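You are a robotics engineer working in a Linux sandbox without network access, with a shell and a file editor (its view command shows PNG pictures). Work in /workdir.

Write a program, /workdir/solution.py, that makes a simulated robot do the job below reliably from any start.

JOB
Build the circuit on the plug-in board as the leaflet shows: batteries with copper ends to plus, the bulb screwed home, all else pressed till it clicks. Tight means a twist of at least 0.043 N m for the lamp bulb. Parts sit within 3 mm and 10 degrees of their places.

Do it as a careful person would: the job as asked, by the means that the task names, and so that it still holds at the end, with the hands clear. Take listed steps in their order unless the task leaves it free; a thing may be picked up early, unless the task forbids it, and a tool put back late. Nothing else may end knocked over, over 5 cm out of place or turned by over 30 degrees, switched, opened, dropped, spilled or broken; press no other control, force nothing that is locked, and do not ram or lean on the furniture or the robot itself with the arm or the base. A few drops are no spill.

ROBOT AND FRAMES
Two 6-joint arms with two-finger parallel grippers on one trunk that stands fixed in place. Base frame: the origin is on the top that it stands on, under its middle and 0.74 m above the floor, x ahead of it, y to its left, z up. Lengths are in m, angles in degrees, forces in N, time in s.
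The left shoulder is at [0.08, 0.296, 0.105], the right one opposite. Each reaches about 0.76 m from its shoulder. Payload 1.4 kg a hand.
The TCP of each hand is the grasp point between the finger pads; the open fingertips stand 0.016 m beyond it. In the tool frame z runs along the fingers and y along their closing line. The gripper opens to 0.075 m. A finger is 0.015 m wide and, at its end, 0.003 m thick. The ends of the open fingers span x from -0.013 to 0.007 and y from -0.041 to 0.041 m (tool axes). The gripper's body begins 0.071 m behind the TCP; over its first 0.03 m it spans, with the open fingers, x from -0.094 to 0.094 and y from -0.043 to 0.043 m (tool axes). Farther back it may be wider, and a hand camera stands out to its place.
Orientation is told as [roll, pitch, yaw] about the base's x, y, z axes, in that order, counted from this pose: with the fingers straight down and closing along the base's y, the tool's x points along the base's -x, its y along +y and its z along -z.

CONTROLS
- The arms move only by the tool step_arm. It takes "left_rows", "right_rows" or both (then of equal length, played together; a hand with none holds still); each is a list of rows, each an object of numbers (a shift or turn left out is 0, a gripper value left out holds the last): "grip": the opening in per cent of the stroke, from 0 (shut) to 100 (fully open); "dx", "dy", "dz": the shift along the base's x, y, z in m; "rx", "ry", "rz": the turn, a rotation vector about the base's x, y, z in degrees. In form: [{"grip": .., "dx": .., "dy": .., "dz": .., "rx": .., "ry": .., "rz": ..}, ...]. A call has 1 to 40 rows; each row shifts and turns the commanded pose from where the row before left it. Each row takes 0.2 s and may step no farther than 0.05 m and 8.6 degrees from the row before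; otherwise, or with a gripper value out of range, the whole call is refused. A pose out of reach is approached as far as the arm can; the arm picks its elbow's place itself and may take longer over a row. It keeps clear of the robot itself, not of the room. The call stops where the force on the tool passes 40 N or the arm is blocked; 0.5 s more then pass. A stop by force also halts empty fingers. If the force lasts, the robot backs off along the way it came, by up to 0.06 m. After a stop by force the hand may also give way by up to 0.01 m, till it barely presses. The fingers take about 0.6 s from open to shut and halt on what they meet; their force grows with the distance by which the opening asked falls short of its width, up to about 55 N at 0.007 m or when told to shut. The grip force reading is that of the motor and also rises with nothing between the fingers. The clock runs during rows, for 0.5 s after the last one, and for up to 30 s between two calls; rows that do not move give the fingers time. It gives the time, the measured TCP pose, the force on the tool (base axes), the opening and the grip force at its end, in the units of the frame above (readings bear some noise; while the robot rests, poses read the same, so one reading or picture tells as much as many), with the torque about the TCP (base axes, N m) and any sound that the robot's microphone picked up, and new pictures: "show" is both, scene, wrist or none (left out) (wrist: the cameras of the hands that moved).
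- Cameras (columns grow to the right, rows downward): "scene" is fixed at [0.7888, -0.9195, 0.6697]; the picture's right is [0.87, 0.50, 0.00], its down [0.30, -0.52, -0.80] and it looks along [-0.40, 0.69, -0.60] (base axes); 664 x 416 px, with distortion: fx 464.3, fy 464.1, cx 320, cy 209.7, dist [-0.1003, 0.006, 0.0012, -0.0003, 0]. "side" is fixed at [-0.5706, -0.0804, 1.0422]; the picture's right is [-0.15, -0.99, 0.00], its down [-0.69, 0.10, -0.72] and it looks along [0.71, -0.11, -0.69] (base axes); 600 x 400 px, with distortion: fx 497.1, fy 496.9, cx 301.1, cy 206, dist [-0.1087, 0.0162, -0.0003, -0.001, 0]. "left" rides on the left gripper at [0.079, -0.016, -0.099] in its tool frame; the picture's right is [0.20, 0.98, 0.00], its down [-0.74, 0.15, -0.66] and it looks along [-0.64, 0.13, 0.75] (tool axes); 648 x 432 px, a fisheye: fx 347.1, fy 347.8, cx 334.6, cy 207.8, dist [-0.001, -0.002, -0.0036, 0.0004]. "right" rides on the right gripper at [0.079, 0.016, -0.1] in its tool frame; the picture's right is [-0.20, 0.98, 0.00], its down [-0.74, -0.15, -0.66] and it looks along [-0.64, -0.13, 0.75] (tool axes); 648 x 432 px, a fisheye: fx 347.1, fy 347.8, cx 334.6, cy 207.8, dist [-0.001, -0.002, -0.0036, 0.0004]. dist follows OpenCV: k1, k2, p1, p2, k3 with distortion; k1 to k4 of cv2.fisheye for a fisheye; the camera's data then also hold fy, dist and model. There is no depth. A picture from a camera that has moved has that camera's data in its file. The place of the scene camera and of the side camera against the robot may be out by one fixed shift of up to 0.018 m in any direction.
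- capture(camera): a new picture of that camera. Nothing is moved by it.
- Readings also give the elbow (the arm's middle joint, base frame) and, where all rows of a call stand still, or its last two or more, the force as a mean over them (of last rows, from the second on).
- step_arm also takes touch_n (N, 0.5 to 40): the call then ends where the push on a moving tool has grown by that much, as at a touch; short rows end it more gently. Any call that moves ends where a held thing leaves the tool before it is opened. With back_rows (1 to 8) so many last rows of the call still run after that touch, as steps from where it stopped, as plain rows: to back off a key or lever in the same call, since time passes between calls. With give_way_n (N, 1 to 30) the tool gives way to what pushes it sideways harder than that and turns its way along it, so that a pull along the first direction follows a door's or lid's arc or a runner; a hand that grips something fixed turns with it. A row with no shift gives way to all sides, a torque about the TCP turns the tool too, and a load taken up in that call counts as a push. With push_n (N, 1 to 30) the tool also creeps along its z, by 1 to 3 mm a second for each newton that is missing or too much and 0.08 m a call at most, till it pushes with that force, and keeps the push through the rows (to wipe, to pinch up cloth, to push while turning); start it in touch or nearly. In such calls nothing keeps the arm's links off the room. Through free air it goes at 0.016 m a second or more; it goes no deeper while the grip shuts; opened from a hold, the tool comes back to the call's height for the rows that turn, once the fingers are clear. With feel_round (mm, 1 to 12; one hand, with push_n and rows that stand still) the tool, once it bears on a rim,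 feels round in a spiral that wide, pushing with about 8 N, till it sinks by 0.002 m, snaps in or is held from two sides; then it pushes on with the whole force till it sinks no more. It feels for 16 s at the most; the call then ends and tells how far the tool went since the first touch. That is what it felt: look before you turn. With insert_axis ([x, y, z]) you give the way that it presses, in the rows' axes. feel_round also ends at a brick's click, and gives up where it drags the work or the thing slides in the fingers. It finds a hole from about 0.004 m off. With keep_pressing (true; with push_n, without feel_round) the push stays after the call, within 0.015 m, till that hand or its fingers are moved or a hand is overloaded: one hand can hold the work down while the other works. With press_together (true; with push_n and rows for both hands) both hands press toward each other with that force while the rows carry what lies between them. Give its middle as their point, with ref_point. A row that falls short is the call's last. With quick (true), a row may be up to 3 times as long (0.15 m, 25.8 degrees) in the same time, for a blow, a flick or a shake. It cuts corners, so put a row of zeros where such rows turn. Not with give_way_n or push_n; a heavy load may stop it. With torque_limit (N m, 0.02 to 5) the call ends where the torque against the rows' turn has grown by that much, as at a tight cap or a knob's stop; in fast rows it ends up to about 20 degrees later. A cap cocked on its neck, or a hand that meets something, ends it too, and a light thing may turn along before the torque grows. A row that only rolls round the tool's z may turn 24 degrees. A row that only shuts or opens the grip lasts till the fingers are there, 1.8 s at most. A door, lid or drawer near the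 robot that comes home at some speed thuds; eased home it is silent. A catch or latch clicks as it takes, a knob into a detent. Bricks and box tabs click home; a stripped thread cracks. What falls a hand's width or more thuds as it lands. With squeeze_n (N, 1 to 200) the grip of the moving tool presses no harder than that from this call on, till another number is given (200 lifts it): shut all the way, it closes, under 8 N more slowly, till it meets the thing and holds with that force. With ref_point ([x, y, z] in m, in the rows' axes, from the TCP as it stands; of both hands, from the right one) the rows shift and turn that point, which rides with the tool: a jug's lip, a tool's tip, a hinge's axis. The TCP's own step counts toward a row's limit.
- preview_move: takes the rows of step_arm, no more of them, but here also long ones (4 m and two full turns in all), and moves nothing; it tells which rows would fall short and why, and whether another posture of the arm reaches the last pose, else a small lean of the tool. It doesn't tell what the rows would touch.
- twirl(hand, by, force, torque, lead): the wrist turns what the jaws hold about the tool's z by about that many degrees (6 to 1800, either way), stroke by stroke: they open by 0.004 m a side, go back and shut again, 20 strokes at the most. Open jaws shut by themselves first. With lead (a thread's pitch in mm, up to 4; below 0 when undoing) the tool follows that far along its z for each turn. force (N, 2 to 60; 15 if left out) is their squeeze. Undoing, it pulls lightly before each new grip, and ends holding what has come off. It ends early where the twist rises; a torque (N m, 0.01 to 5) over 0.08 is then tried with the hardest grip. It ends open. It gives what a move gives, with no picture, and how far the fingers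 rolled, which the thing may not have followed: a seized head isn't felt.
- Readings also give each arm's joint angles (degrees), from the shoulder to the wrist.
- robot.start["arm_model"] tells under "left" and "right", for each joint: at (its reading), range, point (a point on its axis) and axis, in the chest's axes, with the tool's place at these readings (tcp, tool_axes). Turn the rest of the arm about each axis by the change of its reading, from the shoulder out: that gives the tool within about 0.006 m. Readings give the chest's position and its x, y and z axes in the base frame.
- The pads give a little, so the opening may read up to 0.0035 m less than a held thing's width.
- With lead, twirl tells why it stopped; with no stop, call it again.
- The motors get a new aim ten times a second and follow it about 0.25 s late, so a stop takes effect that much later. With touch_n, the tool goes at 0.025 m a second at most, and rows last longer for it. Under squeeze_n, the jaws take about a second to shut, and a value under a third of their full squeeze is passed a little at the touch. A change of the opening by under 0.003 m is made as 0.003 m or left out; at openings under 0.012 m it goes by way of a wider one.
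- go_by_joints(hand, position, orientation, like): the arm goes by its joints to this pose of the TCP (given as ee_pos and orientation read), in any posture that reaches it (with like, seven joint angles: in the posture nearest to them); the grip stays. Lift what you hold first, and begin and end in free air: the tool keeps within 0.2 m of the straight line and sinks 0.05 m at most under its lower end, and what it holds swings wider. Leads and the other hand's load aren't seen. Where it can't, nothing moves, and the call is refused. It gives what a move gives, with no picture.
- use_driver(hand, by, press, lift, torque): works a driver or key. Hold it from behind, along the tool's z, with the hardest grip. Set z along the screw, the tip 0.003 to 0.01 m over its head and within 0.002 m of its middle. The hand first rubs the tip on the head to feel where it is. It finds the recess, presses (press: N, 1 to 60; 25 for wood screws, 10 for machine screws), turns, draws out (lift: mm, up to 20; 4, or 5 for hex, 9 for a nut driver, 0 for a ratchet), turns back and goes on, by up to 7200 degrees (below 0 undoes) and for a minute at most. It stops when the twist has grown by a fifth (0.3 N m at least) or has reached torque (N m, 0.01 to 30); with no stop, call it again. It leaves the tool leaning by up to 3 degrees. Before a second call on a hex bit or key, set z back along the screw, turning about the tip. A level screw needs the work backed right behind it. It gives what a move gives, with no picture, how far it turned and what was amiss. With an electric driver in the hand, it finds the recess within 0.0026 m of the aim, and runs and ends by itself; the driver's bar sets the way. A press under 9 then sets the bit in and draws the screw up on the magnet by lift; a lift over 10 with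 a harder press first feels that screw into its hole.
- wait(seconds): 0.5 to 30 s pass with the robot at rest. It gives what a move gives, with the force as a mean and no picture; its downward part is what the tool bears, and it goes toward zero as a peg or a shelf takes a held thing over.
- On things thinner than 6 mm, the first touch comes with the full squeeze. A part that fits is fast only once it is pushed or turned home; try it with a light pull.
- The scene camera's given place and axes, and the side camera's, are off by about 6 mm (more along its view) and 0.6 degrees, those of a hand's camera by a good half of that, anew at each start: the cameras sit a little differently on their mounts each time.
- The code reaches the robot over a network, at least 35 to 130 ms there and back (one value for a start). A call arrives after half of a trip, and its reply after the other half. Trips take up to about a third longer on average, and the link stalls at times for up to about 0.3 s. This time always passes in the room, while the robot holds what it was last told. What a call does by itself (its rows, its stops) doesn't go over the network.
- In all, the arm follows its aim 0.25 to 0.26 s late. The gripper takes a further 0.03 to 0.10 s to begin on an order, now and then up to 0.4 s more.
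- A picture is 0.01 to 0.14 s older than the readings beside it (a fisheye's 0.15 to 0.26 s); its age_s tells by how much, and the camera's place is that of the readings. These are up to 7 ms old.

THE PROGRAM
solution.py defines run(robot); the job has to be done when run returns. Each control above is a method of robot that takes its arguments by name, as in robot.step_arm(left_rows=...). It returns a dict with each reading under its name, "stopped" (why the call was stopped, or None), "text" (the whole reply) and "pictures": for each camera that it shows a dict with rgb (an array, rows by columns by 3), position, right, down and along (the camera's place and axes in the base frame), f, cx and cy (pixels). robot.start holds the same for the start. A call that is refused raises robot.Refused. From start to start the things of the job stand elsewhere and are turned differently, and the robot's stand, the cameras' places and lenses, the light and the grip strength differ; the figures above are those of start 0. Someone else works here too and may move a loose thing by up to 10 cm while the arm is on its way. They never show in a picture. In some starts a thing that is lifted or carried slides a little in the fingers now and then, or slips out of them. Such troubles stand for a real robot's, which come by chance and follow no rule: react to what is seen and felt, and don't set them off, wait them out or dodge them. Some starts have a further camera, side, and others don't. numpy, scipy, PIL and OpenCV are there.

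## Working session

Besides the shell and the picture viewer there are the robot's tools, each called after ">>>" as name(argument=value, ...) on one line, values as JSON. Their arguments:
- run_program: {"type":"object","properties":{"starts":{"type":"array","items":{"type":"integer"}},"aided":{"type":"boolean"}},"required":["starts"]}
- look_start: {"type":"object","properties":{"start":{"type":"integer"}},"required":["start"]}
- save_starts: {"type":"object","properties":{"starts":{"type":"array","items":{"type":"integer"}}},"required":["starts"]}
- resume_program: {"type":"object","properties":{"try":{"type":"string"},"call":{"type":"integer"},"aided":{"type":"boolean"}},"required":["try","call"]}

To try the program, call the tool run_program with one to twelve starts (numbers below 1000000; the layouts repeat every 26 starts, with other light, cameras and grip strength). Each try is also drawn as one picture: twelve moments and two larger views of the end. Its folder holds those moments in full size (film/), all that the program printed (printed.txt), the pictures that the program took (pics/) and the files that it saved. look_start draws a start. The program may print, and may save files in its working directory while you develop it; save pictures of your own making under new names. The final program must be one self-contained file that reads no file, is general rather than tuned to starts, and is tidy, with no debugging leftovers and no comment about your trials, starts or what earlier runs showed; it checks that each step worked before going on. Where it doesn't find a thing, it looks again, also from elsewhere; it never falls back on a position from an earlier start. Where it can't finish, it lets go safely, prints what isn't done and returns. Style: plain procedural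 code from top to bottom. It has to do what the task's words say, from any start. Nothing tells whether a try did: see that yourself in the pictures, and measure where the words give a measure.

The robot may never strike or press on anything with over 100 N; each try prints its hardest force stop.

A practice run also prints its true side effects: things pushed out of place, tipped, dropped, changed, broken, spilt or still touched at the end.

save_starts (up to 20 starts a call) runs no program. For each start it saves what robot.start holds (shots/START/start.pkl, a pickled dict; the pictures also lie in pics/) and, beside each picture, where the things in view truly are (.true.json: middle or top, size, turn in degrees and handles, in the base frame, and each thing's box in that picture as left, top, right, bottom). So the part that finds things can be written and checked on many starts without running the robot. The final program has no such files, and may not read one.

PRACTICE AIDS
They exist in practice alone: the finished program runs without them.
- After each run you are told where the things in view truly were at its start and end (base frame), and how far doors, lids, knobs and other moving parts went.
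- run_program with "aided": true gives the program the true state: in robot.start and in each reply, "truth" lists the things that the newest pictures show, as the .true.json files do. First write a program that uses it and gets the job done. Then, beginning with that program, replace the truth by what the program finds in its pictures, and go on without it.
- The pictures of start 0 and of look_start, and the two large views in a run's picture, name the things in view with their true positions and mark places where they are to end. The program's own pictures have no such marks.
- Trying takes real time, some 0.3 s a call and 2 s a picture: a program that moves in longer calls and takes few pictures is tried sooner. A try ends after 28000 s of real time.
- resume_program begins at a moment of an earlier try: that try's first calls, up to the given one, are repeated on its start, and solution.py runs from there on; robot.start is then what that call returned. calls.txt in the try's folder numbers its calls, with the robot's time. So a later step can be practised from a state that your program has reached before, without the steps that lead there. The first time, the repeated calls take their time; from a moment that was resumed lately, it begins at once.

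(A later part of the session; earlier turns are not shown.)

```bash
cd /workdir/dev && cat p6_*.py
```

```text
# ---------------------------------------------------------------- looking and calibrating

ROUGH, FAIR, CLOSE = spread(15, 15, 15, 4, 4, 6), spread(8, 8, 4, 1, 1, 4), spread(3, 3, 2, 0.5, 0.5, 2)
BACKLASH = spread(0.7, 0.7, 0.7, 0.2, 0.2, 0.2)


def camera_mount(arm, errors):
    return arm.mount @ from_vector(errors[8:14])


def look(job, arm):
    picture = job.robot.capture(camera=arm.hand)["pictures"][arm.hand]
    return make_view(picture, arm.pose @ camera_mount(arm, arm.errors), hand_shapes(arm.pose, arm.gap), arm.gains,
                     bool(held(job, arm)))


def fixed_views(job):
    for name, pose in job.cameras.items():
        yield make_view(job.robot.capture(camera=name)["pictures"][name], pose)


def weights(information, floor):
    return np.linalg.cholesky(np.linalg.inv(4 * np.linalg.inv(information + 1e-2 * np.eye(6)) + np.diag(floor ** 2))).T


def level(pose):
    return shift(pose[0, 3], pose[1, 3]) @ turn("z", heading(pose))


def calibrate(job, arm):
    """Finds the errors of the arm with which all sightings of a landmark agree and lie flat on the table."""
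    marks = {mark: level(true_tool(arm.hand, q, arm.errors) @ camera_mount(arm, arm.errors) @ seen)
             for mark, q, seen, _ in arm.sightings}
    size = len(ARM_DOUBT)

    def misses(unknowns):
        errors, moves = unknowns[:size] * ARM_DOUBT, dict(zip(marks, unknowns[size:].reshape(-1, 3)))
        mount = camera_mount(arm, errors)
        out = [unknowns[:size]]
        for mark, q, seen, weight in arm.sightings:
            landmark = marks[mark] @ shift(*moves[mark][:2] / 100) @ turn("z", moves[mark][2])
            out.append(weight @ to_vector(inverse(landmark) @ true_tool(arm.hand, q, errors) @ mount @ seen))
        return np.concatenate(out)

    start = np.r_[arm.errors / ARM_DOUBT, np.zeros(3 * len(marks))]
    arm.errors = least_squares(misses, start, loss="soft_l1", f_scale=2, max_nfev=12, ftol=1e-4).x[:size] * ARM_DOUBT
    take_reading(job, job.reading)


def learn(job, arm, view, thing, found):
    """Adds a sighting of a thing that stands on the table to the arm's calibration."""
    seen = inverse(view.pose) @ found.pose
    arm.sightings.append((thing.mark, arm.q, seen, weights(found.information, BACKLASH)))
    calibrate(job, arm)
    view.pose, view.hand = arm.pose @ camera_mount(arm, arm.errors), hand_shapes(arm.pose, arm.gap)
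    thing.pose = view.pose @ seen


def merit(found):
    return found.share * found.colour * np.sqrt(found.count)


def credible(found):
    return found is not None and found.count > 45 and found.share > 0.45 and found.colour > 0.45


def refit(view, pose, members, doubt, others=(), span=0):
    """Fits a group that is expected within so many pixels of a pose, and judges its colours too."""
    start = aligned(view, pose, members, others, span) if span else pose
    reaches = (16, 10, 6, 4, 3, 2) if doubt[5] > 0.1 and doubt[0] > 0.01 else (7, 5, 3, 2, 2) if view.fisheye else (4, 3, 2)
    found = fit(view, start, members, doubt, others, reaches)
    found.colour = colour_match(view, found.pose, members, others)
    return found


def detect(view, members, doubt, others=(), near=None, within=0.15, hints=()):
    """The best pose on the table for a group in this picture; None if it isn't there."""
    poses = candidates(view, members, 4, near, within)
    poses += [poses[0] @ turn("z", 180)] + [aligned(view, hint, members, others, 70) for hint in hints]
    found = max((refit(view, pose, members, doubt, others) for pose in poses), key=merit)
    return found if credible(found) else None


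def stocked(kind):
    return [(np.eye(4), SHAPES[kind])] + [(shift(x / 1000, y / 1000, z / 1000), SHAPES[part])
                                          for part, x, y, z in SEATS[kind]]


def new_landmark(job, thing):
    """From here on, sightings of this thing aren't compared with the earlier ones."""
    job.landmarks += 1
    thing.mark = job.landmarks


def vantages(job, arm, point, distances=(0.2, 0.25, 0.32, 0.36, 0.41)):
    """Free postures over all low things from which the hand's camera looks at a point, the best first."""
    walls, out = obstacles(job, arm), []
    for distance, tilt, side in product(distances, (0, 12, 25, 33, 40), range(-80, 81, 20)):
        tool = shift(*point) @ turn("z", bearing_of(arm, point) + side) @ turn("y", -tilt) @ FINGERS_DOWN
        tool = tool @ shift(*-(arm.mount[:3, 3] + distance * np.array([-0.42, 0, 0.91])))
        q = posture(arm, tool, 5.0)
        if q is not None and tool[2, 3] > 0.12 and clearance(walls, arm, q, arm.gap) > 0.02:
            out.append((tilt + abs(side) / 2 + 300 * abs(distance - distances[0]), q))
    return [q for _, q in sorted(out, key=lambda pair: pair[0])]


def views_from(job, arm, postures):
    for q in postures:
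        try:
            travel(job, arm, q)
        except Trouble:
            continue
        yield look(job, arm)


def lookouts(arm):
    """Postures close to the arm's foot, from where it points now toward the other arm."""
    poses = [shift(*arm_foot(arm.hand)[:2], 0.15) @ turn("z", -SIDE[arm.hand] * inward) @ shift(0.18) @ turn("y", -8)
             for inward in np.arange(arm.q[0], 60, 30)]
    return [posture(arm, pose @ FINGERS_DOWN) for pose in poses]


def assume_leaflet(job, board):
    """Keeps the arm out of all the room behind the board till the leaflet has been seen."""
    job.things = [thing for thing in job.things if thing.kind != "leaflet"]
    for x in (-0.06, 0.06):
        new_thing(job, "leaflet", level(board) @ shift(x, 0.21))


def find_board(job, views):
    """Finds the board with the camera of the nearer hand, and gives that arm."""
    guesses = [found.pose for view in views if (found := detect(view, stocked("board"), ON_TABLE))][:1]
    middle = guesses[0][:3, 3] if guesses else np.array([0.3, -0.01, 0])
    for arm in sorted(job.arms.values(), key=lambda arm: np.linalg.norm(middle - arm_foot(arm.hand))):
        postures = lookouts(arm)
        hints = [guess @ turn("z", yaw + off) for guess in guesses for yaw in (0, 180) for off in (-5, 0, 5)]
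        if guesses:
            assume_leaflet(job, max(hints[1::3], key=lambda hint: hint[:3, 1] @ (middle - arm_foot(arm.hand))))
            postures = vantages(job, arm, middle, (0.27, 0.22, 0.32))[:3] + postures
        for view in views_from(job, arm, postures):
            found = detect(view, stocked("board"), ROUGH, hints=hints)
            if found and found.count > 400:
                job.board, arm.gains = new_thing(job, "board", found.pose), view.gains
                new_landmark(job, job.board)
                learn(job, arm, view, job.board, found)
                assume_leaflet(job, job.board.pose)
                return arm
        travel(job, arm, raised_posture(arm))
    raise Trouble("the board can't be found")


def study_board(job, arm):
    """Calibrates the arm with pictures of the board from postures as different as can be; gives these pictures."""
    board, views, chosen = job.board, [], [arm.q]
    choices = np.array([q for x in (-0.07, 0.07) for y in (-0.04, 0.03)
                        for q in vantages(job, arm, carry(board.pose, (x, y, 0.02)), (0.22, 0.3))])
    for _ in range(12):
        novelty = np.linalg.norm((choices[:, None] - np.array(chosen)) * (2, 1, 1, 1, 1, 0.6), axis=2).min(1)
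        chosen.append(choices[novelty.argmax()])
    for view in views_from(job, arm, chosen[1:]):
        found = refit(view, board.pose, group(job, board), ROUGH, span=60)
        if credible(found):
            learn(job, arm, view, board, found)
            views.append((view, inverse(board.pose) @ view.pose))
        if len(views) >= 7:
            break
    for view, from_board in views:
        view.hand = [(board.pose @ from_board @ inverse(view.pose) @ pose, shape) for pose, shape in view.hand]
        view.pose = board.pose @ from_board
    return [view for view, _ in views]


def tie_cameras(job, views):
    """Shifts the fixed cameras so that they see the board where the hand's camera does."""
    for name, view in zip(job.cameras, views):
        found = detect(view, stocked("board"), ON_TABLE, near=job.board.pose[:3, 3], within=0.08)
        if found:
            seen = min((level(found.pose) @ turn("z", yaw) for yaw in (0, 180)), key=lambda pose: apart(pose, job.board.pose)[1])
            job.cameras[name] = view.pose = level(job.board.pose) @ inverse(seen) @ view.pose


def find_leaflet(job, views):
    behind, best = level(job.board.pose) @ shift(y=0.26), []
    for view in views:
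        found = detect(view, stocked("leaflet"), FAIR if view.fisheye else ON_TABLE, near=behind[:3, 3], within=0.22)
        if found and apart(found.pose, behind)[1] < 45:
            best.append(found)
    if best:
        job.things = [thing for thing in job.things if thing.kind != "leaflet"]
        new_thing(job, "leaflet", level(max(best, key=merit).pose))


def search_views(job, arm, near=None):
    """Ever more pictures: of a given place, from the fixed cameras, and of all the table within reach."""
    if near is not None:
        yield from views_from(job, arm, vantages(job, arm, near, (0.3, 0.25, 0.2))[:1])
    travel(job, arm, raised_posture(arm))
    yield from list(fixed_views(job))
    foot, ahead = arm_foot(arm.hand) * (1, 1, 0), bearing_of(arm, job.board.pose[:3, 3])
    points = [foot + carry(turn("z", ahead + side), (radius, 0, 0.02))
              for radius in (0.25, 0.42, 0.6) for side in range(-75, 76, 25)]
    points.sort(key=lambda point: np.linalg.norm(point - (job.board.pose[:3, 3] if near is None else near)))
    for point in points:
        yield from views_from(job, arm, vantages(job, arm, point, (0.3, 0.25, 0.2))[:1])


def find_holders(job, arm, views):
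    """Finds the holders, each with its parts in their seats, and makes sure of each from close by."""
    missing = [kind for kind in SEATS if SEATS[kind]]
    for view in chain(views, search_views(job, arm)):
        for kind in list(missing):
            found = detect(view, stocked(kind), FAIR if view.fisheye else ON_TABLE)
            if found and found.share > 0.55 and found.colour > 0.55 and not overlaps(job, kind, found.pose):
                holder = new_thing(job, kind, level(found.pose))
                for (offset, _), (part, *_) in zip(stocked(kind)[1:], SEATS[kind]):
                    new_thing(job, part, offset, holder)
                if confirm(job, arm, holder):
                    missing.remove(kind)
                    continue
                for thing in family(job, holder):
                    forget(job, thing)
        if not missing:
            return
    raise Trouble(f"the {missing[0]} can't be found")


def survey(job):
    """Finds everything and calibrates the arm that is to work; gives that arm."""
    for arm in job.arms.values():
        move(job, arm, raised_posture(arm), pace=0.04)
    views = list(fixed_views(job))
    arm = find_board(job, views)
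    close_views = study_board(job, arm)
    tie_cameras(job, views)
    find_leaflet(job, views + close_views)
    find_holders(job, arm, views + close_views)
    return arm


# ---------------------------------------------------------------- keeping track of things

def root(thing):
    return thing if thing.base is None else root(thing.base)


def plain(found):
    return credible(found) and found.share > 0.65


def follow(job, view, thing):
    """Corrects the pose of the board or a holder from a picture; gives the fit, or None if the thing isn't seen."""
    members, others = group(job, thing), scene(job, family(job, thing))
    found = refit(view, thing.pose, members, CLOSE, others)
    if not plain(found):
        found = max(found, refit(view, thing.pose, members, FAIR, others, span=40), key=merit)
    if not plain(found):
        moved = detect(view, members, FAIR, others, near=thing.pose[:3, 3])
        if moved and merit(moved) > 1.15 * merit(found) and apart(moved.pose, thing.pose)[1] < 80:
            found = found if overlaps(job, thing.kind, moved.pose, family(job, thing)) else moved
    if not credible(found):
        return None
    thing.pose = found.pose
    return found


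def refit_part(job, view, part, frame, doubt, span=0):
    """Fits a part with a doubt that is told in the axes of another frame."""
    offset = inverse(frame) @ place(part)
    found = refit(view, frame, [(offset, SHAPES[part.kind])], doubt, scene(job, [part]), span)
    found.pose = found.pose @ offset
    return found


def confirm(job, arm, thing):
    """Looks at the board or a holder from close by, where it is thought to be; gives the picture if it is there."""
    postures = vantages(job, arm, thing.pose[:3, 3])
    for view in views_from(job, arm, postures[:1] + postures[3:4]):
        found = follow(job, view, thing)
        if found and not overlaps(job, thing.kind, found.pose, family(job, thing)):
            new_landmark(job, thing)
            learn(job, arm, view, thing, found)
            for other in job.things:
                if other.kind in SEATS and other is not thing and in_picture(view, project(view, other.pose[:3, 3]), 40):
                    found = refit(view, other.pose, group(job, other), FAIR, scene(job, family(job, other)), span=20)
                    other.pose = found.pose if plain(found) else other.pose
            return view
    return None


def inspect(job, arm, thing):
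    """Makes sure of where the board or a holder stands, and searches for it if need be; gives a close picture."""
    pose, close = thing.pose, confirm(job, arm, thing)
    for view in () if close else search_views(job, arm, pose[:3, 3]):
        found = detect(view, group(job, thing), FAIR if view.fisheye else ON_TABLE)
        if found and not overlaps(job, thing.kind, found.pose, family(job, thing)):
            thing.pose = level(found.pose)
            if close := confirm(job, arm, thing):
                break
            thing.pose = pose
    if not close:
        raise Trouble(f"the {thing.kind} can't be found")
    thing.sure = True
    return close
```

```bash
cd /workdir/dev && cat p7_*.py p8_*.py
```

```text
# ---------------------------------------------------------------- choosing a grip

BLOCKS = ("switch", "lamp", "motor", "buzzer", "link")
PAD = 0.007  # the middle of the pads' touch lies so far beyond the TCP
DEEP = shift(0.003, 0, -0.004)  # a grip farther from the pads' edges, for a thing that may wander between them
BRUSH = 0.004  # open fingertips may be aimed so far into the top that a part lies on
BERTH = 0.015  # the room that the hand's body and its camera should have
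HOPELESS = 260  # the cost from which a plan is given up
LEAD_IN = np.array([0.5, 0, 0, 0, 0.7, 0.7])  # joints that hardly turn come from one side, which takes up their play


def grips(kind):
    """Ways to hold a part: the tool's pose in the part's frame, the width held, the opening to come with, a cost."""
    tilts = range(-140, 141, 5)
    if kind in BLOCKS:
        spots = [(shift(z=0.0125) @ turn("z", yaw), 0.022, 0.038, 0) for yaw in (0, 180)]
        spots += [(shift(z=0.0125) @ turn("z", yaw), 0.05, 0.064, 25) for yaw in (90, 270)]
    elif kind == "battery":
        tilts = range(-60, 61, 5)
        spots = [(shift(x) @ turn("x", roll) @ turn("z", yaw) @ shift(z=0.004), 0.014, opening, cost + 1500 * abs(x))
                 for x in (0, -0.005, 0.005) for roll in range(-70, 71, 5) for yaw in (0, 180)
                 for opening, cost in [(0.024, 0), (0.02, 15)][:1 + (abs(roll) > 35)]]
        spots += [(shift(z=0.003) @ turn("z", yaw), 0.0486, 0.062, 25) for yaw in (90, 270)]
    elif kind == "bulb":
        spots = [(shift(z=0.0253) @ turn("z", yaw), 0.0195, 0.036, 0) for yaw in range(0, 360, 15)]
    else:
        tilts = range(-80, 81, 5)
        spots = [(shift(z=0.0185) @ turn("z", yaw), 0.0147, 0.03, 0) for yaw in range(0, 360, 15)]
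    tools = [turn("y", tilt) @ FINGERS_DOWN @ (DEEP if (kind, tilt) == ("bulb", 0) else shift(z=-PAD)) for tilt in tilts]
    return [SimpleNamespace(tool=spot @ tool, width=width, opening=opening, cost=cost)
            for spot, width, opening, cost in spots for tool in tools]


def likenesses(kind, pose):
    """All the poses in which a part is the same as in this one."""
    if kind in BLOCKS:
        return [pose, pose @ turn("z", 180)]
    return [pose @ turn("x" if kind == "battery" else "z", angle) for angle in range(0, 360, 10)]


def slant(tool):
    return np.degrees(np.arccos(np.clip(-tool[2, 2], -1, 1)))


def short_of(arm, tool, way, share):
    """The posture so many times the way back from a pose."""
    q = posture(arm, shift(*(way * share)) @ tool, -2.0)
    return None if q is None else q + LEAD_IN * share


def approach(walls, arm, tool, opening, lift):
    """The way by which the open fingers best come to a pose that the tool can be lifted from, and its cost."""
    q, best = posture(arm, tool), None
    if q is None or posture(arm, shift(z=lift) @ tool, 0.0) is None:
        return None
    there = rooms(walls, arm, q, opening, grace=BRUSH)
    for back in (-tool[:3, 2], tool[:3, :3] @ (tool[2, :3] * (1, 0, 1))) if there[0] > 0.0005 else ():
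        way = back * 0.03 / max(back[2], 0.5 * np.linalg.norm(back))
        postures = [short_of(arm, tool, way, share) for share in (0.3, 0.7, 1.4)]
        if any(other is None for other in postures):
            continue
        least, berth = np.min([there] + [rooms(walls, arm, other, opening, grace=BRUSH) for other in postures], axis=0)
        margin = np.minimum(np.array([q, *postures]) - JOINT_LOW, JOINT_HIGH - np.array([q, *postures])).min()
        cost = (slant(tool) + 2 * max(0, 6 - margin) + max(0, 42 - q[2]) + abs(q[5]) / 30
                + 5000 * max(0, 0.006 - least) + 4000 * max(0, BERTH - berth))
        if least > 0.0005 and (best is None or cost < best.cost - 1):
            best = SimpleNamespace(way=way, cost=cost, berth=berth)
    return best


def plan_setting(walls, arm, tool, opening, goals, limit=HOPELESS):
    """Of several poses for a part that is held with the tool at this pose in its frame, the least awkward."""
    best = None
    for goal in sorted(goals, key=lambda goal: slant(goal @ tool)):
        if slant(goal @ tool) > min(65, limit):
            break
        setting = approach(walls, arm, goal @ tool, opening, 0.035)
        if setting and setting.cost < limit:
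            best, setting.goal, limit = setting, goal, setting.cost
    return best


def plan_grip(job, arm, part, goals=()):
    """The least awkward grip with which a part can be taken and set down at one of these poses; None if there's none."""
    put(part, max(likenesses(part.kind, place(part)), key=lambda pose: round(pose[2, 2], 3)), part.base)
    walls, start, best, limit = obstacles(job, arm, [part]), place(part), None, HOPELESS
    for grip in sorted(grips(part.kind), key=lambda grip: slant(start @ grip.tool) + grip.cost):
        tool = start @ grip.tool
        if slant(tool) + grip.cost > min(100, limit):
            break
        if any(distance < 0.004 and angle < 9 for distance, angle in (apart(tool, other) for other in part.failed)):
            continue
        taking = approach(walls, arm, tool, grip.opening, 0.012)
        cost, setting = limit if taking is None else grip.cost + taking.cost, taking
        if cost < limit and goals:
            setting = plan_setting(walls, arm, grip.tool, grip.opening, goals, 2 * (limit - cost))
            cost = limit if setting is None else cost + setting.cost / 2
        if cost < limit:
            grip.way, grip.berth, grip.cost = taking.way, min(taking.berth, setting.berth), cost
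            best, limit = grip, cost
    return best


def best_plan(job, arm, parts, goals=()):
    """The best grip on any of these parts, or None, and that part."""
    plans = [(grip, part) for part in parts if (grip := plan_grip(job, arm, part, goals))]
    return min(plans, key=lambda plan: plan[0].cost, default=(None, parts[0]))


def cramped(kind, plan):
    """Tells whether a plan is missing, or is one for a battery that leaves the hand little room."""
    return plan is None or kind == "battery" and plan.berth < 0.01


# ---------------------------------------------------------------- taking a part and setting it down

FIRM, SLIPPED = spread(0.7, 1, 0.7, 0.1, 0.15, 0.1), spread(5, 1.5, 5, 0.3, 12, 0.3)
BALL_FIRM, BALL_SLIPPED = spread(1, 1, 1, 3, 3, 3), spread(2.5, 1, 2.5, 6, 12, 6)
LYING, SEATED = spread(4, 4, 2, 3, 3, 6), spread(0.5, 0.5, 2.5, 0.5, 0.5, 1)
RIM = {"battery": 0.013, "bulb": 0.010, "propeller": 0.009, **dict.fromkeys(BLOCKS, 0.012)}  # first touch over the seat
SQUEEZE = {"bulb": 15}
HOVER = np.array([0, 0, 0.018])
TRIALS = np.array([(0, 0), (0, 0), (1.3, 0), (-1.3, 0), (0, 0), (2.5, 0), (-2.5, 0), (0, 1.3), (0, -1.3), (3.7, 0),
                   (-3.7, 0)]) / 1000


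def keep_in_sight(job, view, thing):
    """Follows the board or a holder; a move that is more than a correction calls for a new plan."""
    before = thing.pose
    if not follow(job, view, thing):
        thing.sure = False
        raise Trouble(f"the {thing.kind} isn't where it was")
    distance, angle = apart(before, thing.pose)
    if distance > 0.02 or angle > 8:
        thing.sure = False
        raise Trouble(f"the {thing.kind} has moved")


def absent(job, view, part, found):
    """Tells whether a picture leaves no doubt that a part isn't where it is thought to be."""
    bare = see_through(view, [(place(part), SHAPES[part.kind])], scene(job, [part]))
    return bare > 0.6 and found.colour < 0.55 or found.count > 40 and found.share < 0.2 and found.colour < 0.12


def watch(job, arm, part):
    """Corrects the pose of a part that the hand is about to take, or has just let go of."""
    view = look(job, arm)
    if part.base is not None:
        keep_in_sight(job, view, root(part))
    doubt = SEATED if part.seated else LYING if part.base is None else CLOSE
    found = refit_part(job, view, part, shift(*place(part)[:3, 3]), doubt)
    if absent(job, view, part, found):
        raise lose(job, part, "isn't where it was")
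    if doubt is not CLOSE and found.share > 0.38:
        put(part, found.pose, part.base)
    return found


def take(job, arm, part, grip):
    """Closes the fingers on a part."""
    def spot():
        return place(part) @ grip.tool

    open_to(job, arm, grip.opening)
    part.failed.append(spot())
    travel(job, arm, short_of(arm, spot(), grip.way, 1.4))
    part.failed.pop()
    fits = [watch(job, arm, part)]
    move(job, arm, short_of(arm, spot(), grip.way, 0.7))
    fits.append(watch(job, arm, part))
    if part.seated and all(found.share < 0.35 and found.colour < 0.6 for found in fits):
        raise lose(job, part, "doesn't lie in its seat")
    q = posture(arm, spot(), -2.0)
    if q is None or rooms(obstacles(job, arm, [part]), arm, q, grip.opening)[1] < min(grip.berth, BERTH) - 0.008:
        raise Trouble(f"the {part.kind} needs another grip")
    move(job, arm, short_of(arm, spot(), grip.way, 0.35), q)
    if apart(spot(), arm.pose)[0] > 0.0025:
        slide(job, arm, spot())
    if apart(spot(), arm.pose)[0] < 0.01:
        play(job, arm, [{"grip": 0}, {}], squeeze_n=SQUEEZE.get(part.kind, 200))
    if not -0.004 < arm.gap - grip.width < 0.0004:
        part.failed.append(spot())
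        empty, root(part).sure = arm.gap < 0.006, False
        let_go(job, arm, grip.opening, grip.way)
        if empty or part.base is None:
            raise lose(job, part, "has been missed")
        raise Trouble(f"the {part.kind} couldn't be gripped")
    miss = to_vector(inverse(spot()) @ arm.pose) * (1, 0, 1, 0, 1, 0)
    part.pose, part.base, part.grip = inverse(grip.tool @ from_vector(miss)), arm, grip
    part.askew, part.trials = False, list(TRIALS)
    arm.aim = arm.q


def let_go(job, arm, opening, way):
    """Opens the fingers and draws them back."""
    for part in held(job, arm):
        put(part, place(part), None)
    open_to(job, arm, opening)
    arm.aim = arm.q
    postures = [q for share in (0.4, 0.8, 1.2) if (q := posture(arm, shift(*(way * share)) @ arm.pose, -2.0)) is not None]
    move(job, arm, *postures or [arm.q - (0, 4, 0, 0, 0, 0)])


def leave_in_seat(job, arm, part, seat):
    height = 0 if part.home else height_over(job, seat, place(part))
    pose = min(likenesses(part.kind, shift(z=height) @ seat), key=lambda pose: apart(job.board.pose @ pose, place(part))[1])
    part.pose, part.base = pose, job.board
    let_go(job, arm, part.grip.opening, part.grip.way)


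def lift(job, arm):
    postures = [q for height in (0.012, 0.024, 0.036) if (q := posture(arm, shift(z=height) @ arm.pose, -2.0)) is not None]
    last = postures[-1] if postures else arm.q
    move(job, arm, *postures, last - (0, 3 - len(postures), 0, 0, 0, 0))


def see_in_hand(job, arm, view, part, wary):
    """The pose of the held part; one that has slid in the fingers calls for a new plan."""
    def support(found):
        slid = carry(inverse(pad) @ found.pose @ inverse(known), (0, 0, PAD))
        return found.share ** 2 * found.count * (abs(slid[1]) < 0.003)

    pad, known = arm.pose @ shift(z=PAD), part.pose
    little, much = (BALL_FIRM, BALL_SLIPPED) if part.kind == "bulb" else (FIRM, SLIPPED)
    firm = slipped = refit_part(job, view, part, pad, little)
    for angle, span in product((0, -15, 15, -30, 30, -45, 45), (0, 30)) if firm.share < 0.45 or wary else ():
        part.pose = shift(z=PAD) @ turn("y", angle) @ shift(z=-PAD) @ known
        slipped = max(slipped, refit_part(job, view, part, pad, much, span), key=support)
    part.pose = known
    if slipped.share > 0.45 and support(slipped) > (1.4 if wary else 2) * support(firm) + 5:
        put(part, slipped.pose, arm)
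        raise Trouble(f"the {part.kind} has slid in the fingers")
    if firm.count > 25 and firm.share < 0.25 and firm.colour < 0.5:
        part.askew = True
        raise Trouble(f"the {part.kind} isn't held as it should be")
    return firm.pose


def height_over(job, seat, pose):
    return (inverse(job.board.pose) @ pose)[2, 3] - seat[2, 3]


def insert(job, arm, part, goal):
    """Brings the held part over a pose on the board and lowers it till it has entered."""
    rim, in_hand, aside = RIM[part.kind], part.pose, (0, 0)

    def entry():
        return shift(*aside) @ job.board.pose @ shift(z=rim) @ goal @ inverse(in_hand)

    def sight(wary=False):
        view = look(job, arm)
        keep_in_sight(job, view, job.board)
        return view, see_in_hand(job, arm, view, part, wary)

    travel(job, arm, short_of(arm, entry(), HOVER, 1.4))
    in_hand = inverse(arm.pose) @ sight()[1]
    while part.trials:
        aside = turn("z", heading(arm.pose))[:2, :2] @ part.trials.pop(0)
        move(job, arm, short_of(arm, entry(), HOVER, 0.6))
        in_hand = inverse(arm.pose) @ sight(len(part.trials) == 6)[1]
        for share in (0.35, 0.15):
            move(job, arm, short_of(arm, entry(), HOVER, share))
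        job.sounds = ""
        move(job, arm, short_of(arm, entry(), HOVER, 0), posture(arm, shift(z=-0.009) @ entry(), -2.0), pace=0.004,
             touching=True)
        if height_over(job, goal, arm.pose @ in_hand) < rim - 0.003:
            part.pose, part.seated = in_hand, True
            return
        view, seen = sight()
        line = seen[:3, 3] - view.pose[:3, 3]
        if line[2] < -0.4 * np.linalg.norm(line):
            seen = shift(*(line * np.clip((rim - height_over(job, goal, seen)) / line[2], -0.04, 0.04))) @ seen
        put(part, seen, arm)
        in_hand = part.pose
        move(job, arm, short_of(arm, entry(), HOVER, 1.2))
    part.askew = True
    raise Trouble(f"the {part.kind} doesn't enter its seat")


# ---------------------------------------------------------------- pressing and screwing home

STIFFNESS = np.array([80, 80, 80, 10, 10, 10])  # of the joints, in N m per rad
NOTCH = 7  # degrees between the postures of a stroke


def straining(arm, q, force):
    """How far past a posture the joints have to be aimed to press straight down with this force."""
    heights = np.array([carry(tool_pose(arm.hand, q + step), (0, 0, PAD))[2] for step in np.radians(1) * np.eye(7, 6)])
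    return np.degrees(force * (heights[6] - heights[:6]) / np.radians(np.radians(1)) / STIFFNESS)


def press_home(job, arm, part, seat):
    """Presses the held part down ever harder till it clicks; tells whether it did."""
    home = posture(arm, shift(z=-height_over(job, seat, place(part))) @ arm.pose, -2.0)
    for force in (14, 22, 29, 35):
        if "snap" in job.sounds or home is None:
            break
        if not move(job, arm, home + straining(arm, home, force), pace=0.02, touching=True):
            break
    slide(job, arm, shift(z=0.001) @ true_tool(arm.hand, arm.q if home is None else home, arm.errors), pace=0.03)
    return "snap" in job.sounds


def stroke(job, arm, bulb, tool, sink=0.0):
    """Postures that turn the tool clockwise round the seated bulb as far as it can go."""
    walls, postures = obstacles(job, arm, [bulb]), []
    axis = job.board.pose @ shift(*carry(inverse(job.board.pose) @ place(bulb), (0, 0, 0.025)))
    for angle in range(0, 240, NOTCH):
        q = posture(arm, axis @ turn("z", -angle) @ shift(z=-sink * (1 + angle / 800)) @ inverse(axis) @ tool, 0.0)
        if q is None or angle and (abs(q - postures[-1]).max() > 15 or clearance(walls, arm, q, bulb.grip.opening) < 0.002):
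            break
        postures.append(q)
    return postures


def turning_grip(job, arm, bulb):
    """The upright grip on the seated bulb from which the longest stroke can be made."""
    walls, plans = obstacles(job, arm, [bulb]), []
    for grip in grips("bulb"):
        tool = place(bulb) @ grip.tool
        if slant(tool) < 3 and (taking := approach(walls, arm, tool, grip.opening, 0.012)):
            grip.way, grip.berth, grip.cost = taking.way, taking.berth, -len(stroke(job, arm, bulb, tool))
            plans.append(grip)
    if not plans:
        raise Trouble("the bulb can't be gripped from above")
    return min(plans, key=lambda grip: grip.cost)


def twist(job, arm, bulb, leg):
    """Makes a stroke, so many notches at a time; gives the angle and whether the pads began to wander on the glass."""
    postures, middle = stroke(job, arm, bulb, arm.pose, 0.003), (0, 0, 0.025)
    start = carry(place(bulb), middle)
    for done in range(0, len(postures), leg):
        move(job, arm, *postures[done:done + leg], touching=True)
        if abs((carry(place(bulb), middle) - start) @ level(arm.pose)[:3, 0]) > 0.004:
            return NOTCH * done, True
    return NOTCH * len(postures), False


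def screw_home(job, arm, bulb, seat):
    """Screws the held bulb in, stroke by stroke, till it sinks no more and the pads slip on it; tells whether it did."""
    record, turned, slips = [], 0, 0
    for _ in range(16):
        height = height_over(job, seat, place(bulb))
        low = bool(record) and height < 0.002
        stays = any(turned - angle > 350 and before - height < 0.0007 for angle, before in record[1:])
        record.append((turned, height))
        angle, slipped = twist(job, arm, bulb, 2 if height < 0.0022 else 12)
        turned, slips = turned + angle, slips + (slipped and height < 0.001)
        if low and (stays or slips >= 2):
            return True
        leave_in_seat(job, arm, bulb, seat)
        take(job, arm, bulb, turning_grip(job, arm, bulb))
    return False
```

```bash
cd /workdir/dev && cat p9a_*.py p9b_*.py p9c_*.py
```

```text
# ---------------------------------------------------------------- parts that have gone astray

ASTRAY = spread(12, 12, 3, 12, 12, 20)
ROLLS = {"battery": [0], "bulb": [77, 0], "propeller": [0, 30, 130, 180], **dict.fromkeys(BLOCKS, [0, 55, 90, 135, 180])}


def resting(kind, attitude, spot):
    """The pose in which a part that is turned like this rests on a spot."""
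    corners = corners_of(kind, attitude)
    return shift(*spot - np.r_[(corners.min(0) + corners.max(0))[:2] / 2, corners[:, 2].min()]) @ attitude


def ground_under(job, point):
    top = np.array([point[0], point[1], 0.1])
    return max(0.0, 0.1 - cast(top, np.array([[0.0, 0, -1]]), scene(job))[0][0])


def patches(job, arm, view, kind, near):
    """Spots where the picture shows a part's colour that no known thing accounts for, the likeliest first."""
    colour, eye = SHAPES[kind][0].colour, view.pose[:3, 3]
    pixels = np.stack(np.meshgrid(*(np.arange(side) for side in view.size)), -1)[::2, ::2]
    lines = sight_lines(view, pixels)
    distance, seen = cast(eye, lines, [*scene(job), *view.hand])
    distance = np.minimum(distance, eye[2] / np.maximum(-lines[:, 2], 1e-3))
    reachable = np.linalg.norm((eye + lines * distance[:, None] - arm_foot(arm.hand))[:, :2], axis=1) < 0.82
    alike = (likeness(TONES, colour) > 0.05) & ~np.isin(NAMES, ("table", "wood", "white")) | (np.array(NAMES) == "hand")
    known = cv2.dilate(np.uint8(alike[seen] | ~reachable).reshape(pixels.shape[:2]), np.ones((5, 5), np.uint8))
    odd = np.linalg.norm(view.tone - tone(cv2.medianBlur(np.uint8(view.rgb), 151 if view.fisheye else 41)), axis=2) > 0.025
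    warm = view.tone[..., 2] > 0.012 if colour == "glass" else True
    mask = np.uint8((odd & warm & (likeness(view.tone, colour) > 0.1))[::2, ::2] & (known == 0))
    mask = cv2.morphologyEx(mask, cv2.MORPH_OPEN, np.ones((3, 3) if view.fisheye else (2, 2), np.uint8))
    _, _, statistics, middles = cv2.connectedComponentsWithStats(mask)
    usual, spots = np.prod(np.sort(np.ptp(SHAPES[kind][0].corners, axis=0))[1:]), []
    for area, middle in zip(statistics[1:, cv2.CC_STAT_AREA], middles[1:]):
        ground = ground_under(job, on_level(view, 2 * middle, 0.03))
        point = on_level(view, 2 * middle, ground + 0.01)
        size = np.log(area * (2 * np.linalg.norm(point - eye) / view.focal[0]) ** 2 / usual)
        if -2 < size < 1.6:
            spots.append((abs(size) + 4 * np.linalg.norm((point - near)[:2]), point - (0, 0, 0.01)))
    return [spot for _, spot in sorted(spots, key=lambda pair: pair[0])]


def sighted(job, view, part, doubt):
    """The fit of a part near where it is thought to be, if the picture bears it out."""
    found = refit_part(job, view, part, shift(*corners_of(part.kind, place(part)).mean(0)), doubt)
    clear = found.count > 30 and found.share > 0.55 and found.colour > (0.3 if found.share > 0.7 else 0.55)
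    return found if clear and not overlaps(job, part.kind, found.pose) else None


def explanations(job, view, part, spot, seat):
    """The poses near a spot that suit the picture, each with its base: lying in any way, or in the holder or seat."""
    attitudes = [turn("x", roll) for roll in ROLLS[part.kind]] + [turn("y", 90)] * (part.kind in BLOCKS)
    guesses = [(resting(part.kind, turn("z", yaw) @ attitude, spot), None, ASTRAY)
               for attitude in attitudes for yaw in range(0, 360, 30)]
    guesses += [(shift(z=height) @ seat @ turn("z", yaw), job.board, SEATED) for height in (0.001, 0.005)
                for yaw in (range(0, 120, 10) if part.kind == "propeller" else [0])]
    for part.pose, part.base, doubt in guesses + [(*part.origin, CLOSE)]:
        if np.linalg.norm((place(part)[:3, 3] - spot)[:2]) < 0.04 and (found := sighted(job, view, part, doubt)):
            yield found, part.base


def identify(job, arm, part, spot, seat):
    """Looks at a spot from two sides; tells whether the part is there."""
    postures, fits, agreed = vantages(job, arm, spot)[:16], [], []
    for view in views_from(job, arm, postures[:1]):
        if in_picture(view, project(view, job.board.pose[:3, 3]), 60):
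            follow(job, view, job.board)
        fits = [entry for point in patches(job, arm, view, part.kind, spot)[:2]
                for entry in explanations(job, view, part, point, seat)]
    postures.sort(key=lambda q: -apart(tool_pose(arm.hand, q) @ arm.mount, arm.read @ arm.mount)[0])
    for view in islice(views_from(job, arm, postures), 2 if fits else 0):
        for first, base in fits:
            put(part, first.pose, base)
            if second := sighted(job, view, part, LYING):
                agreed.append(((merit(first) + merit(second)) * (1 if base is None else 1.2), second.pose, base))
        if agreed:
            put(part, *max(agreed, key=lambda entry: entry[0])[1:])
            part.seated = part.base is job.board
            return True
    return False


def find_part(job, arm, part, seat):
    near, visited = place(part)[:3, 3] * (1, 1, 0) + (0, 0, 0.02), []
    for view in search_views(job, arm, near):
        for spot in patches(job, arm, view, part.kind, near)[:4]:
            if all(np.linalg.norm(spot - other) > 0.015 for other in visited):
                visited.append(spot)
                if identify(job, arm, part, spot, seat):
                    job.things.append(part)
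                    return
    put(part, shift(*near), None)
    raise Trouble(f"the {part.kind} can't be found")


def on_table(job, points):
    """How far points lie within the space between the things and the robot, where the table is sure to be."""
    corners = [corners_of(thing.kind, place(thing))[:, :2] for thing in job.things if thing.kind in SEATS]
    hull = ConvexHull(np.vstack(corners + [arm_foot(hand)[:2] for hand in SIDE])).equations
    return -(points[:, :2] @ hull[:, :2].T + hull[:, 2]).max(1)


def free_spots(job, arm):
    """The roomiest bare spots of the table."""
    walls, points, spots = obstacles(job, arm), np.pad(TABLE[::3, ::3].reshape(-1, 2), ((0, 0), (0, 1))), []
    room = np.min([distances(walls, points + (0, 0, z)) for z in (0.005, 0.07, 0.14)], axis=0)
    inside = 0.045 + on_table(job, points)
    radius = np.linalg.norm((points - arm_foot(arm.hand))[:, :2], axis=1)
    score = np.minimum(room, 0.1) - 0.3 * np.maximum(abs(radius - 0.32) - 0.08, 0) - (np.minimum(room, inside) < 0.04)
    while len(spots) < 5 and (not spots or score.max() > -0.5):
        spots.append(points[score.argmax()])
        score[np.linalg.norm(points - spots[-1], axis=1) < 0.07] = -2
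    return spots


def set_down(job, arm, part, goals=()):
    """Lays the held part on the table in one of these poses, or else as nearly at rest as may be."""
    walls, tool = obstacles(job, arm), inverse(part.pose)
    anyhow = ([resting(part.kind, turn("z", yaw) @ pose @ tool @ turn("y", angle) @ part.pose, spot)
               for yaw in range(0, 360, 20) for pose in likenesses(part.kind, turn("x", roll)) for angle in {lean, -lean}]
              for lean, roll, spot in product((0, 12, 25, 45), ROLLS[part.kind][:2], free_spots(job, arm)))
    settings = (plan_setting(walls, arm, tool, part.grip.opening, choices) for choices in chain([goals], anyhow))
    setting = next(filter(None, settings), None)
    if setting is None:
        raise Trouble(f"there is no place for the {part.kind}")
    travel(job, arm, short_of(arm, setting.goal @ tool, HOVER, 1.8))
    move(job, arm, short_of(arm, setting.goal @ tool, HOVER, 0.6))
    slide(job, arm, shift(z=-0.002) @ setting.goal @ tool, pace=0.004)
    let_go(job, arm, part.grip.opening, setting.way)
    lose(job, part, "has been laid down")


def stations(job, arm, part, goals):
    """Poses on the table for a part, first those from which it is most easily brought to one of the goals."""
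    pose, base, rated = part.pose, part.base, []
    roll = {"battery": 0, "bulb": 77, "propeller": 0}.get(part.kind, 90)
    for spot, yaw in product(free_spots(job, arm), range(0, 360, 20)):
        station = resting(part.kind, turn("z", yaw) @ turn("x", roll), spot)
        put(part, station, None)
        grip = plan_grip(job, arm, part, goals)
        rated.append((grip.cost if grip else 999, station))
    part.pose, part.base = pose, base
    return [station for _, station in sorted(rated, key=lambda pair: pair[0])]


def turn_over(job, arm, part, goals):
    """Lays a part that can't be taken straight to its seat on a free spot, in a pose that is closer to that."""
    for station in stations(job, arm, part, goals):
        choices = likenesses(part.kind, station)
        if grip := plan_grip(job, arm, part, choices):
            take(job, arm, part, grip)
            lift(job, arm)
            return set_down(job, arm, part, choices)
    raise Trouble(f"the {part.kind} can't be gripped")


# ---------------------------------------------------------------- making room for the hand

def can_slide(job, arm, holder, goal):
    """Tells whether a holder can be pushed straight to a pose without meeting anything or leaving the table."""
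    walls, rim = obstacles(job, arm, family(job, holder)), corners_of(holder.kind, np.eye(4)) * (1, 1, 0) + (0, 0, 0.01)
    rim = np.linspace(rim[:, None], rim[None], 12).reshape(-1, 3)
    rooms_left = [distances(walls, carry(nudged(holder.pose, share * difference(holder.pose, goal)), rim)).min()
                  for share in np.linspace(0, 1, 17)]
    return (min(rooms_left[1:]) > min(rooms_left[0] - 0.001, 0.012) and on_table(job, goal[None, :3, 3])[0] > -0.07
            and np.linalg.norm((goal[:3, 3] - arm_foot(arm.hand))[:2]) > 0.2)


def handle(job, arm, holder, goal):
    """The grip and the block by which a holder is best dragged to a pose; None if there's none."""
    plans = [(grip, block) for block in family(job, holder)[1:]
             if (grip := plan_grip(job, arm, block, [goal @ block.pose]))]
    return min(plans, key=lambda plan: plan[0].cost, default=None)


def drag(job, arm, holder, goal):
    """Drags a holder over the table to a pose, aiming past it by as much as the soft arm trails."""
    plan = handle(job, arm, holder, goal)
    if plan is None:
        raise Trouble(f"the {holder.kind} can't be dragged")
    grip, block = plan
    take(job, arm, block, grip)
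    tool, aim = inverse(holder.pose) @ arm.pose, arm.pose
    try:
        for _ in range(4):
            way = difference(arm.pose, goal @ tool) * (1, 1, 0, 0, 0, 1)
            postures = [posture(arm, nudged(aim, share * way), -2.0) for share in np.linspace(0.2, 1, 5)]
            if np.linalg.norm(way[:2]) < 0.004 or apart(aim, arm.pose)[0] > 0.05 or postures[-1] is None:
                break
            move(job, arm, *postures, touching=True)
            aim = nudged(aim, way)
        slide(job, arm, arm.pose)
    finally:
        holder.pose, holder.sure = level(arm.pose @ inverse(tool)), False
        block.pose, block.base = block.origin
        let_go(job, arm, grip.opening, grip.way)
    inspect(job, arm, holder)


def put_back(job, arm, holder):
    distance, angle = apart(holder.pose, holder.due)
    if distance > 0.02 or angle > 15:
        drag(job, arm, holder, holder.due)
    else:
        holder.due = None


def make_room(job, arm, parts):
    """Drags aside a holder whose blocks would be in the hand's way at these parts; tells whether it did."""
    def berth_with(holder, pose):
        start, holder.pose = holder.pose, pose
        plans = [plan_grip(job, arm, part) for part in parts]
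        holder.pose = start
        return min(min(grip.berth, BERTH) if grip else 0.0 for grip in plans)

    for holder in [thing for thing in job.things if thing.kind in ("large holder", "small holder")]:
        wanted = berth_with(holder, shift(z=-1)) - 0.0015
        if wanted < berth_with(holder, holder.pose) + 0.003:
            continue
        for distance, direction in product((0.035, 0.07, 0.1, 0.13, 0.16), range(0, 360, 15)):
            goal = shift(*carry(turn("z", direction), (distance, 0, 0))) @ holder.pose
            plan = can_slide(job, arm, holder, goal) and handle(job, arm, holder, goal)
            if plan and plan[0].cost < 50 and berth_with(holder, goal) > wanted:
                holder.due = holder.pose if holder.due is None else holder.due
                drag(job, arm, holder, goal)
                return True
    return False


# ---------------------------------------------------------------- the job

# The leaflet's steps, each with the part's place on the board and its height over the board's top when home (mm).
STEPS = [("battery", -12, 69, 11.4), ("battery", -74, 69, 11.4), ("switch", 68, 69, 0), ("lamp", 48, 23, 0),
         ("link", -48, 23, 0), ("link", 48, -23, 0), ("motor", -48, -23, 0), ("buzzer", 48, -69, 0), ("link", -48, -69, 0),
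         ("bulb", 48, 23, 21), ("propeller", -48, -23, 47)]


def fetch(job, arm, kind, seat):
    """Takes a part of this kind, a seated or stray one before those in the holders; None if other work came first."""
    for thing in job.things:
        if thing.due is not None and kind != "battery":
            return put_back(job, arm, thing)
    parts = [thing for thing in job.things if thing.kind == kind and not thing.home]
    parts = [part for part in parts if part.seated] or [part for part in parts if part.base is None] or parts
    if not parts:
        raise Trouble(f"there is no {kind}")
    for stand in [root(part) for part in parts]:
        if not stand.sure and stand.kind in SEATS:
            inspect(job, arm, stand)
    goals = likenesses(kind, job.board.pose @ seat)
    grip, part = best_plan(job, arm, parts, goals)
    if kind == "battery" and cramped(kind, grip):
        grip, part = best_plan(job, arm, parts)
        if cramped(kind, grip) and make_room(job, arm, parts):
            return None
    if grip is None:
        return turn_over(job, arm, part, goals)
    take(job, arm, part, grip)
    if not part.seated:
        lift(job, arm)
    return part


def advance(job, arm, kind, seat):
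    """Takes a part as far toward its seat as one grip allows; gives the part if it is home."""
    part = held(job, arm)[0] if held(job, arm) else fetch(job, arm, kind, seat)
    if part is None:
        return None
    regripped = part.seated
    if not part.seated:
        if not job.board.sure:
            inspect(job, arm, job.board)
        goals = likenesses(kind, job.board.pose @ seat)
        setting = plan_setting(obstacles(job, arm), arm, inverse(part.pose), part.grip.opening, goals)
        if cramped(kind, setting) or part.askew:
            return set_down(job, arm, part)
        part.grip.way = setting.way
        insert(job, arm, part, inverse(job.board.pose) @ setting.goal)
    if kind == "bulb":
        part.home = screw_home(job, arm, part, seat)
    elif slant(arm.pose) < 14 or regripped:
        part.home = press_home(job, arm, part, seat)
        part.presses += 1
    else:
        slide(job, arm, arm.pose)
    leave_in_seat(job, arm, part, seat)
    watch(job, arm, part)
    part.home |= part.presses > 3 and height_over(job, seat, place(part)) < 0.0012
    return part if part.home else None


def install(job, arm, kind, seat):
    """Gets a part home, whatever happens on the way."""
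    job.sounds, troubles = "", []
    for _ in range(20):
        try:
            while job.lost:
                find_part(job, arm, job.lost[0], seat)
                job.lost.pop(0)
            if part := advance(job, arm, kind, seat):
                return part
        except (Trouble, job.robot.Refused) as trouble:
            troubles.append(str(trouble))
            if troubles.count(str(trouble)) > 4:
                raise
            print(f"{trouble}; trying again")
    raise Trouble(f"the {kind} doesn't go home")


def has_come_loose(job, view, part, seat):
    """Tells whether a picture shows that a part isn't home any more."""
    found = refit_part(job, view, part, shift(*place(part)[:3, 3]), SEATED)
    if absent(job, view, part, found):
        lose(job, part, "is gone")
    elif found.count > 60 and found.share > 0.6 and height_over(job, seat, found.pose) > 0.003:
        put(part, found.pose, job.board)
        part.home = False
    return not part.home


def withdraw(job, arm):
    """Lays down what the hand still holds, and takes the hand clear of everything."""
    for part in held(job, arm):
        if not part.seated:
            with suppress(Trouble, job.robot.Refused):
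                set_down(job, arm, part)
    for part in held(job, arm):
        with suppress(Trouble, job.robot.Refused):
            if not part.seated:
                play(job, arm, [{"dz": -0.01}] * 30, touch_n=8)
            let_go(job, arm, part.grip.opening, part.grip.way)
    try:
        travel(job, arm, raised_posture(arm))
    except (Trouble, job.robot.Refused):
        move(job, arm, arm.q - (0, 12, 0, 0, 0, 0))


def run(robot):
    job, done = new_job(robot), {}
    seats = [shift(x / 1000, y / 1000, (BOARD_TOP + z) / 1000) for _, x, y, z in STEPS]
    try:
        arm = survey(job)
        for _ in range(2):
            for step, (kind, *_) in enumerate(STEPS):
                if step not in done:
                    done[step] = install(job, arm, kind, seats[step])
            view = inspect(job, arm, job.board)
            done = {step: part for step, part in done.items() if not has_come_loose(job, view, part, seats[step])}
            if len(done) == len(STEPS):
                break
    except (Trouble, robot.Refused) as trouble:
        print(f"Giving up: {trouble}.")
    for arm in job.arms.values():
        withdraw(job, arm)
    undone = [f"{kind} at ({x}, {y}) mm" for step, (kind, x, y, _) in enumerate(STEPS) if step not in done]
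    print("Not done: " + ", ".join(undone) + "." if undone else "The circuit is built.")
```

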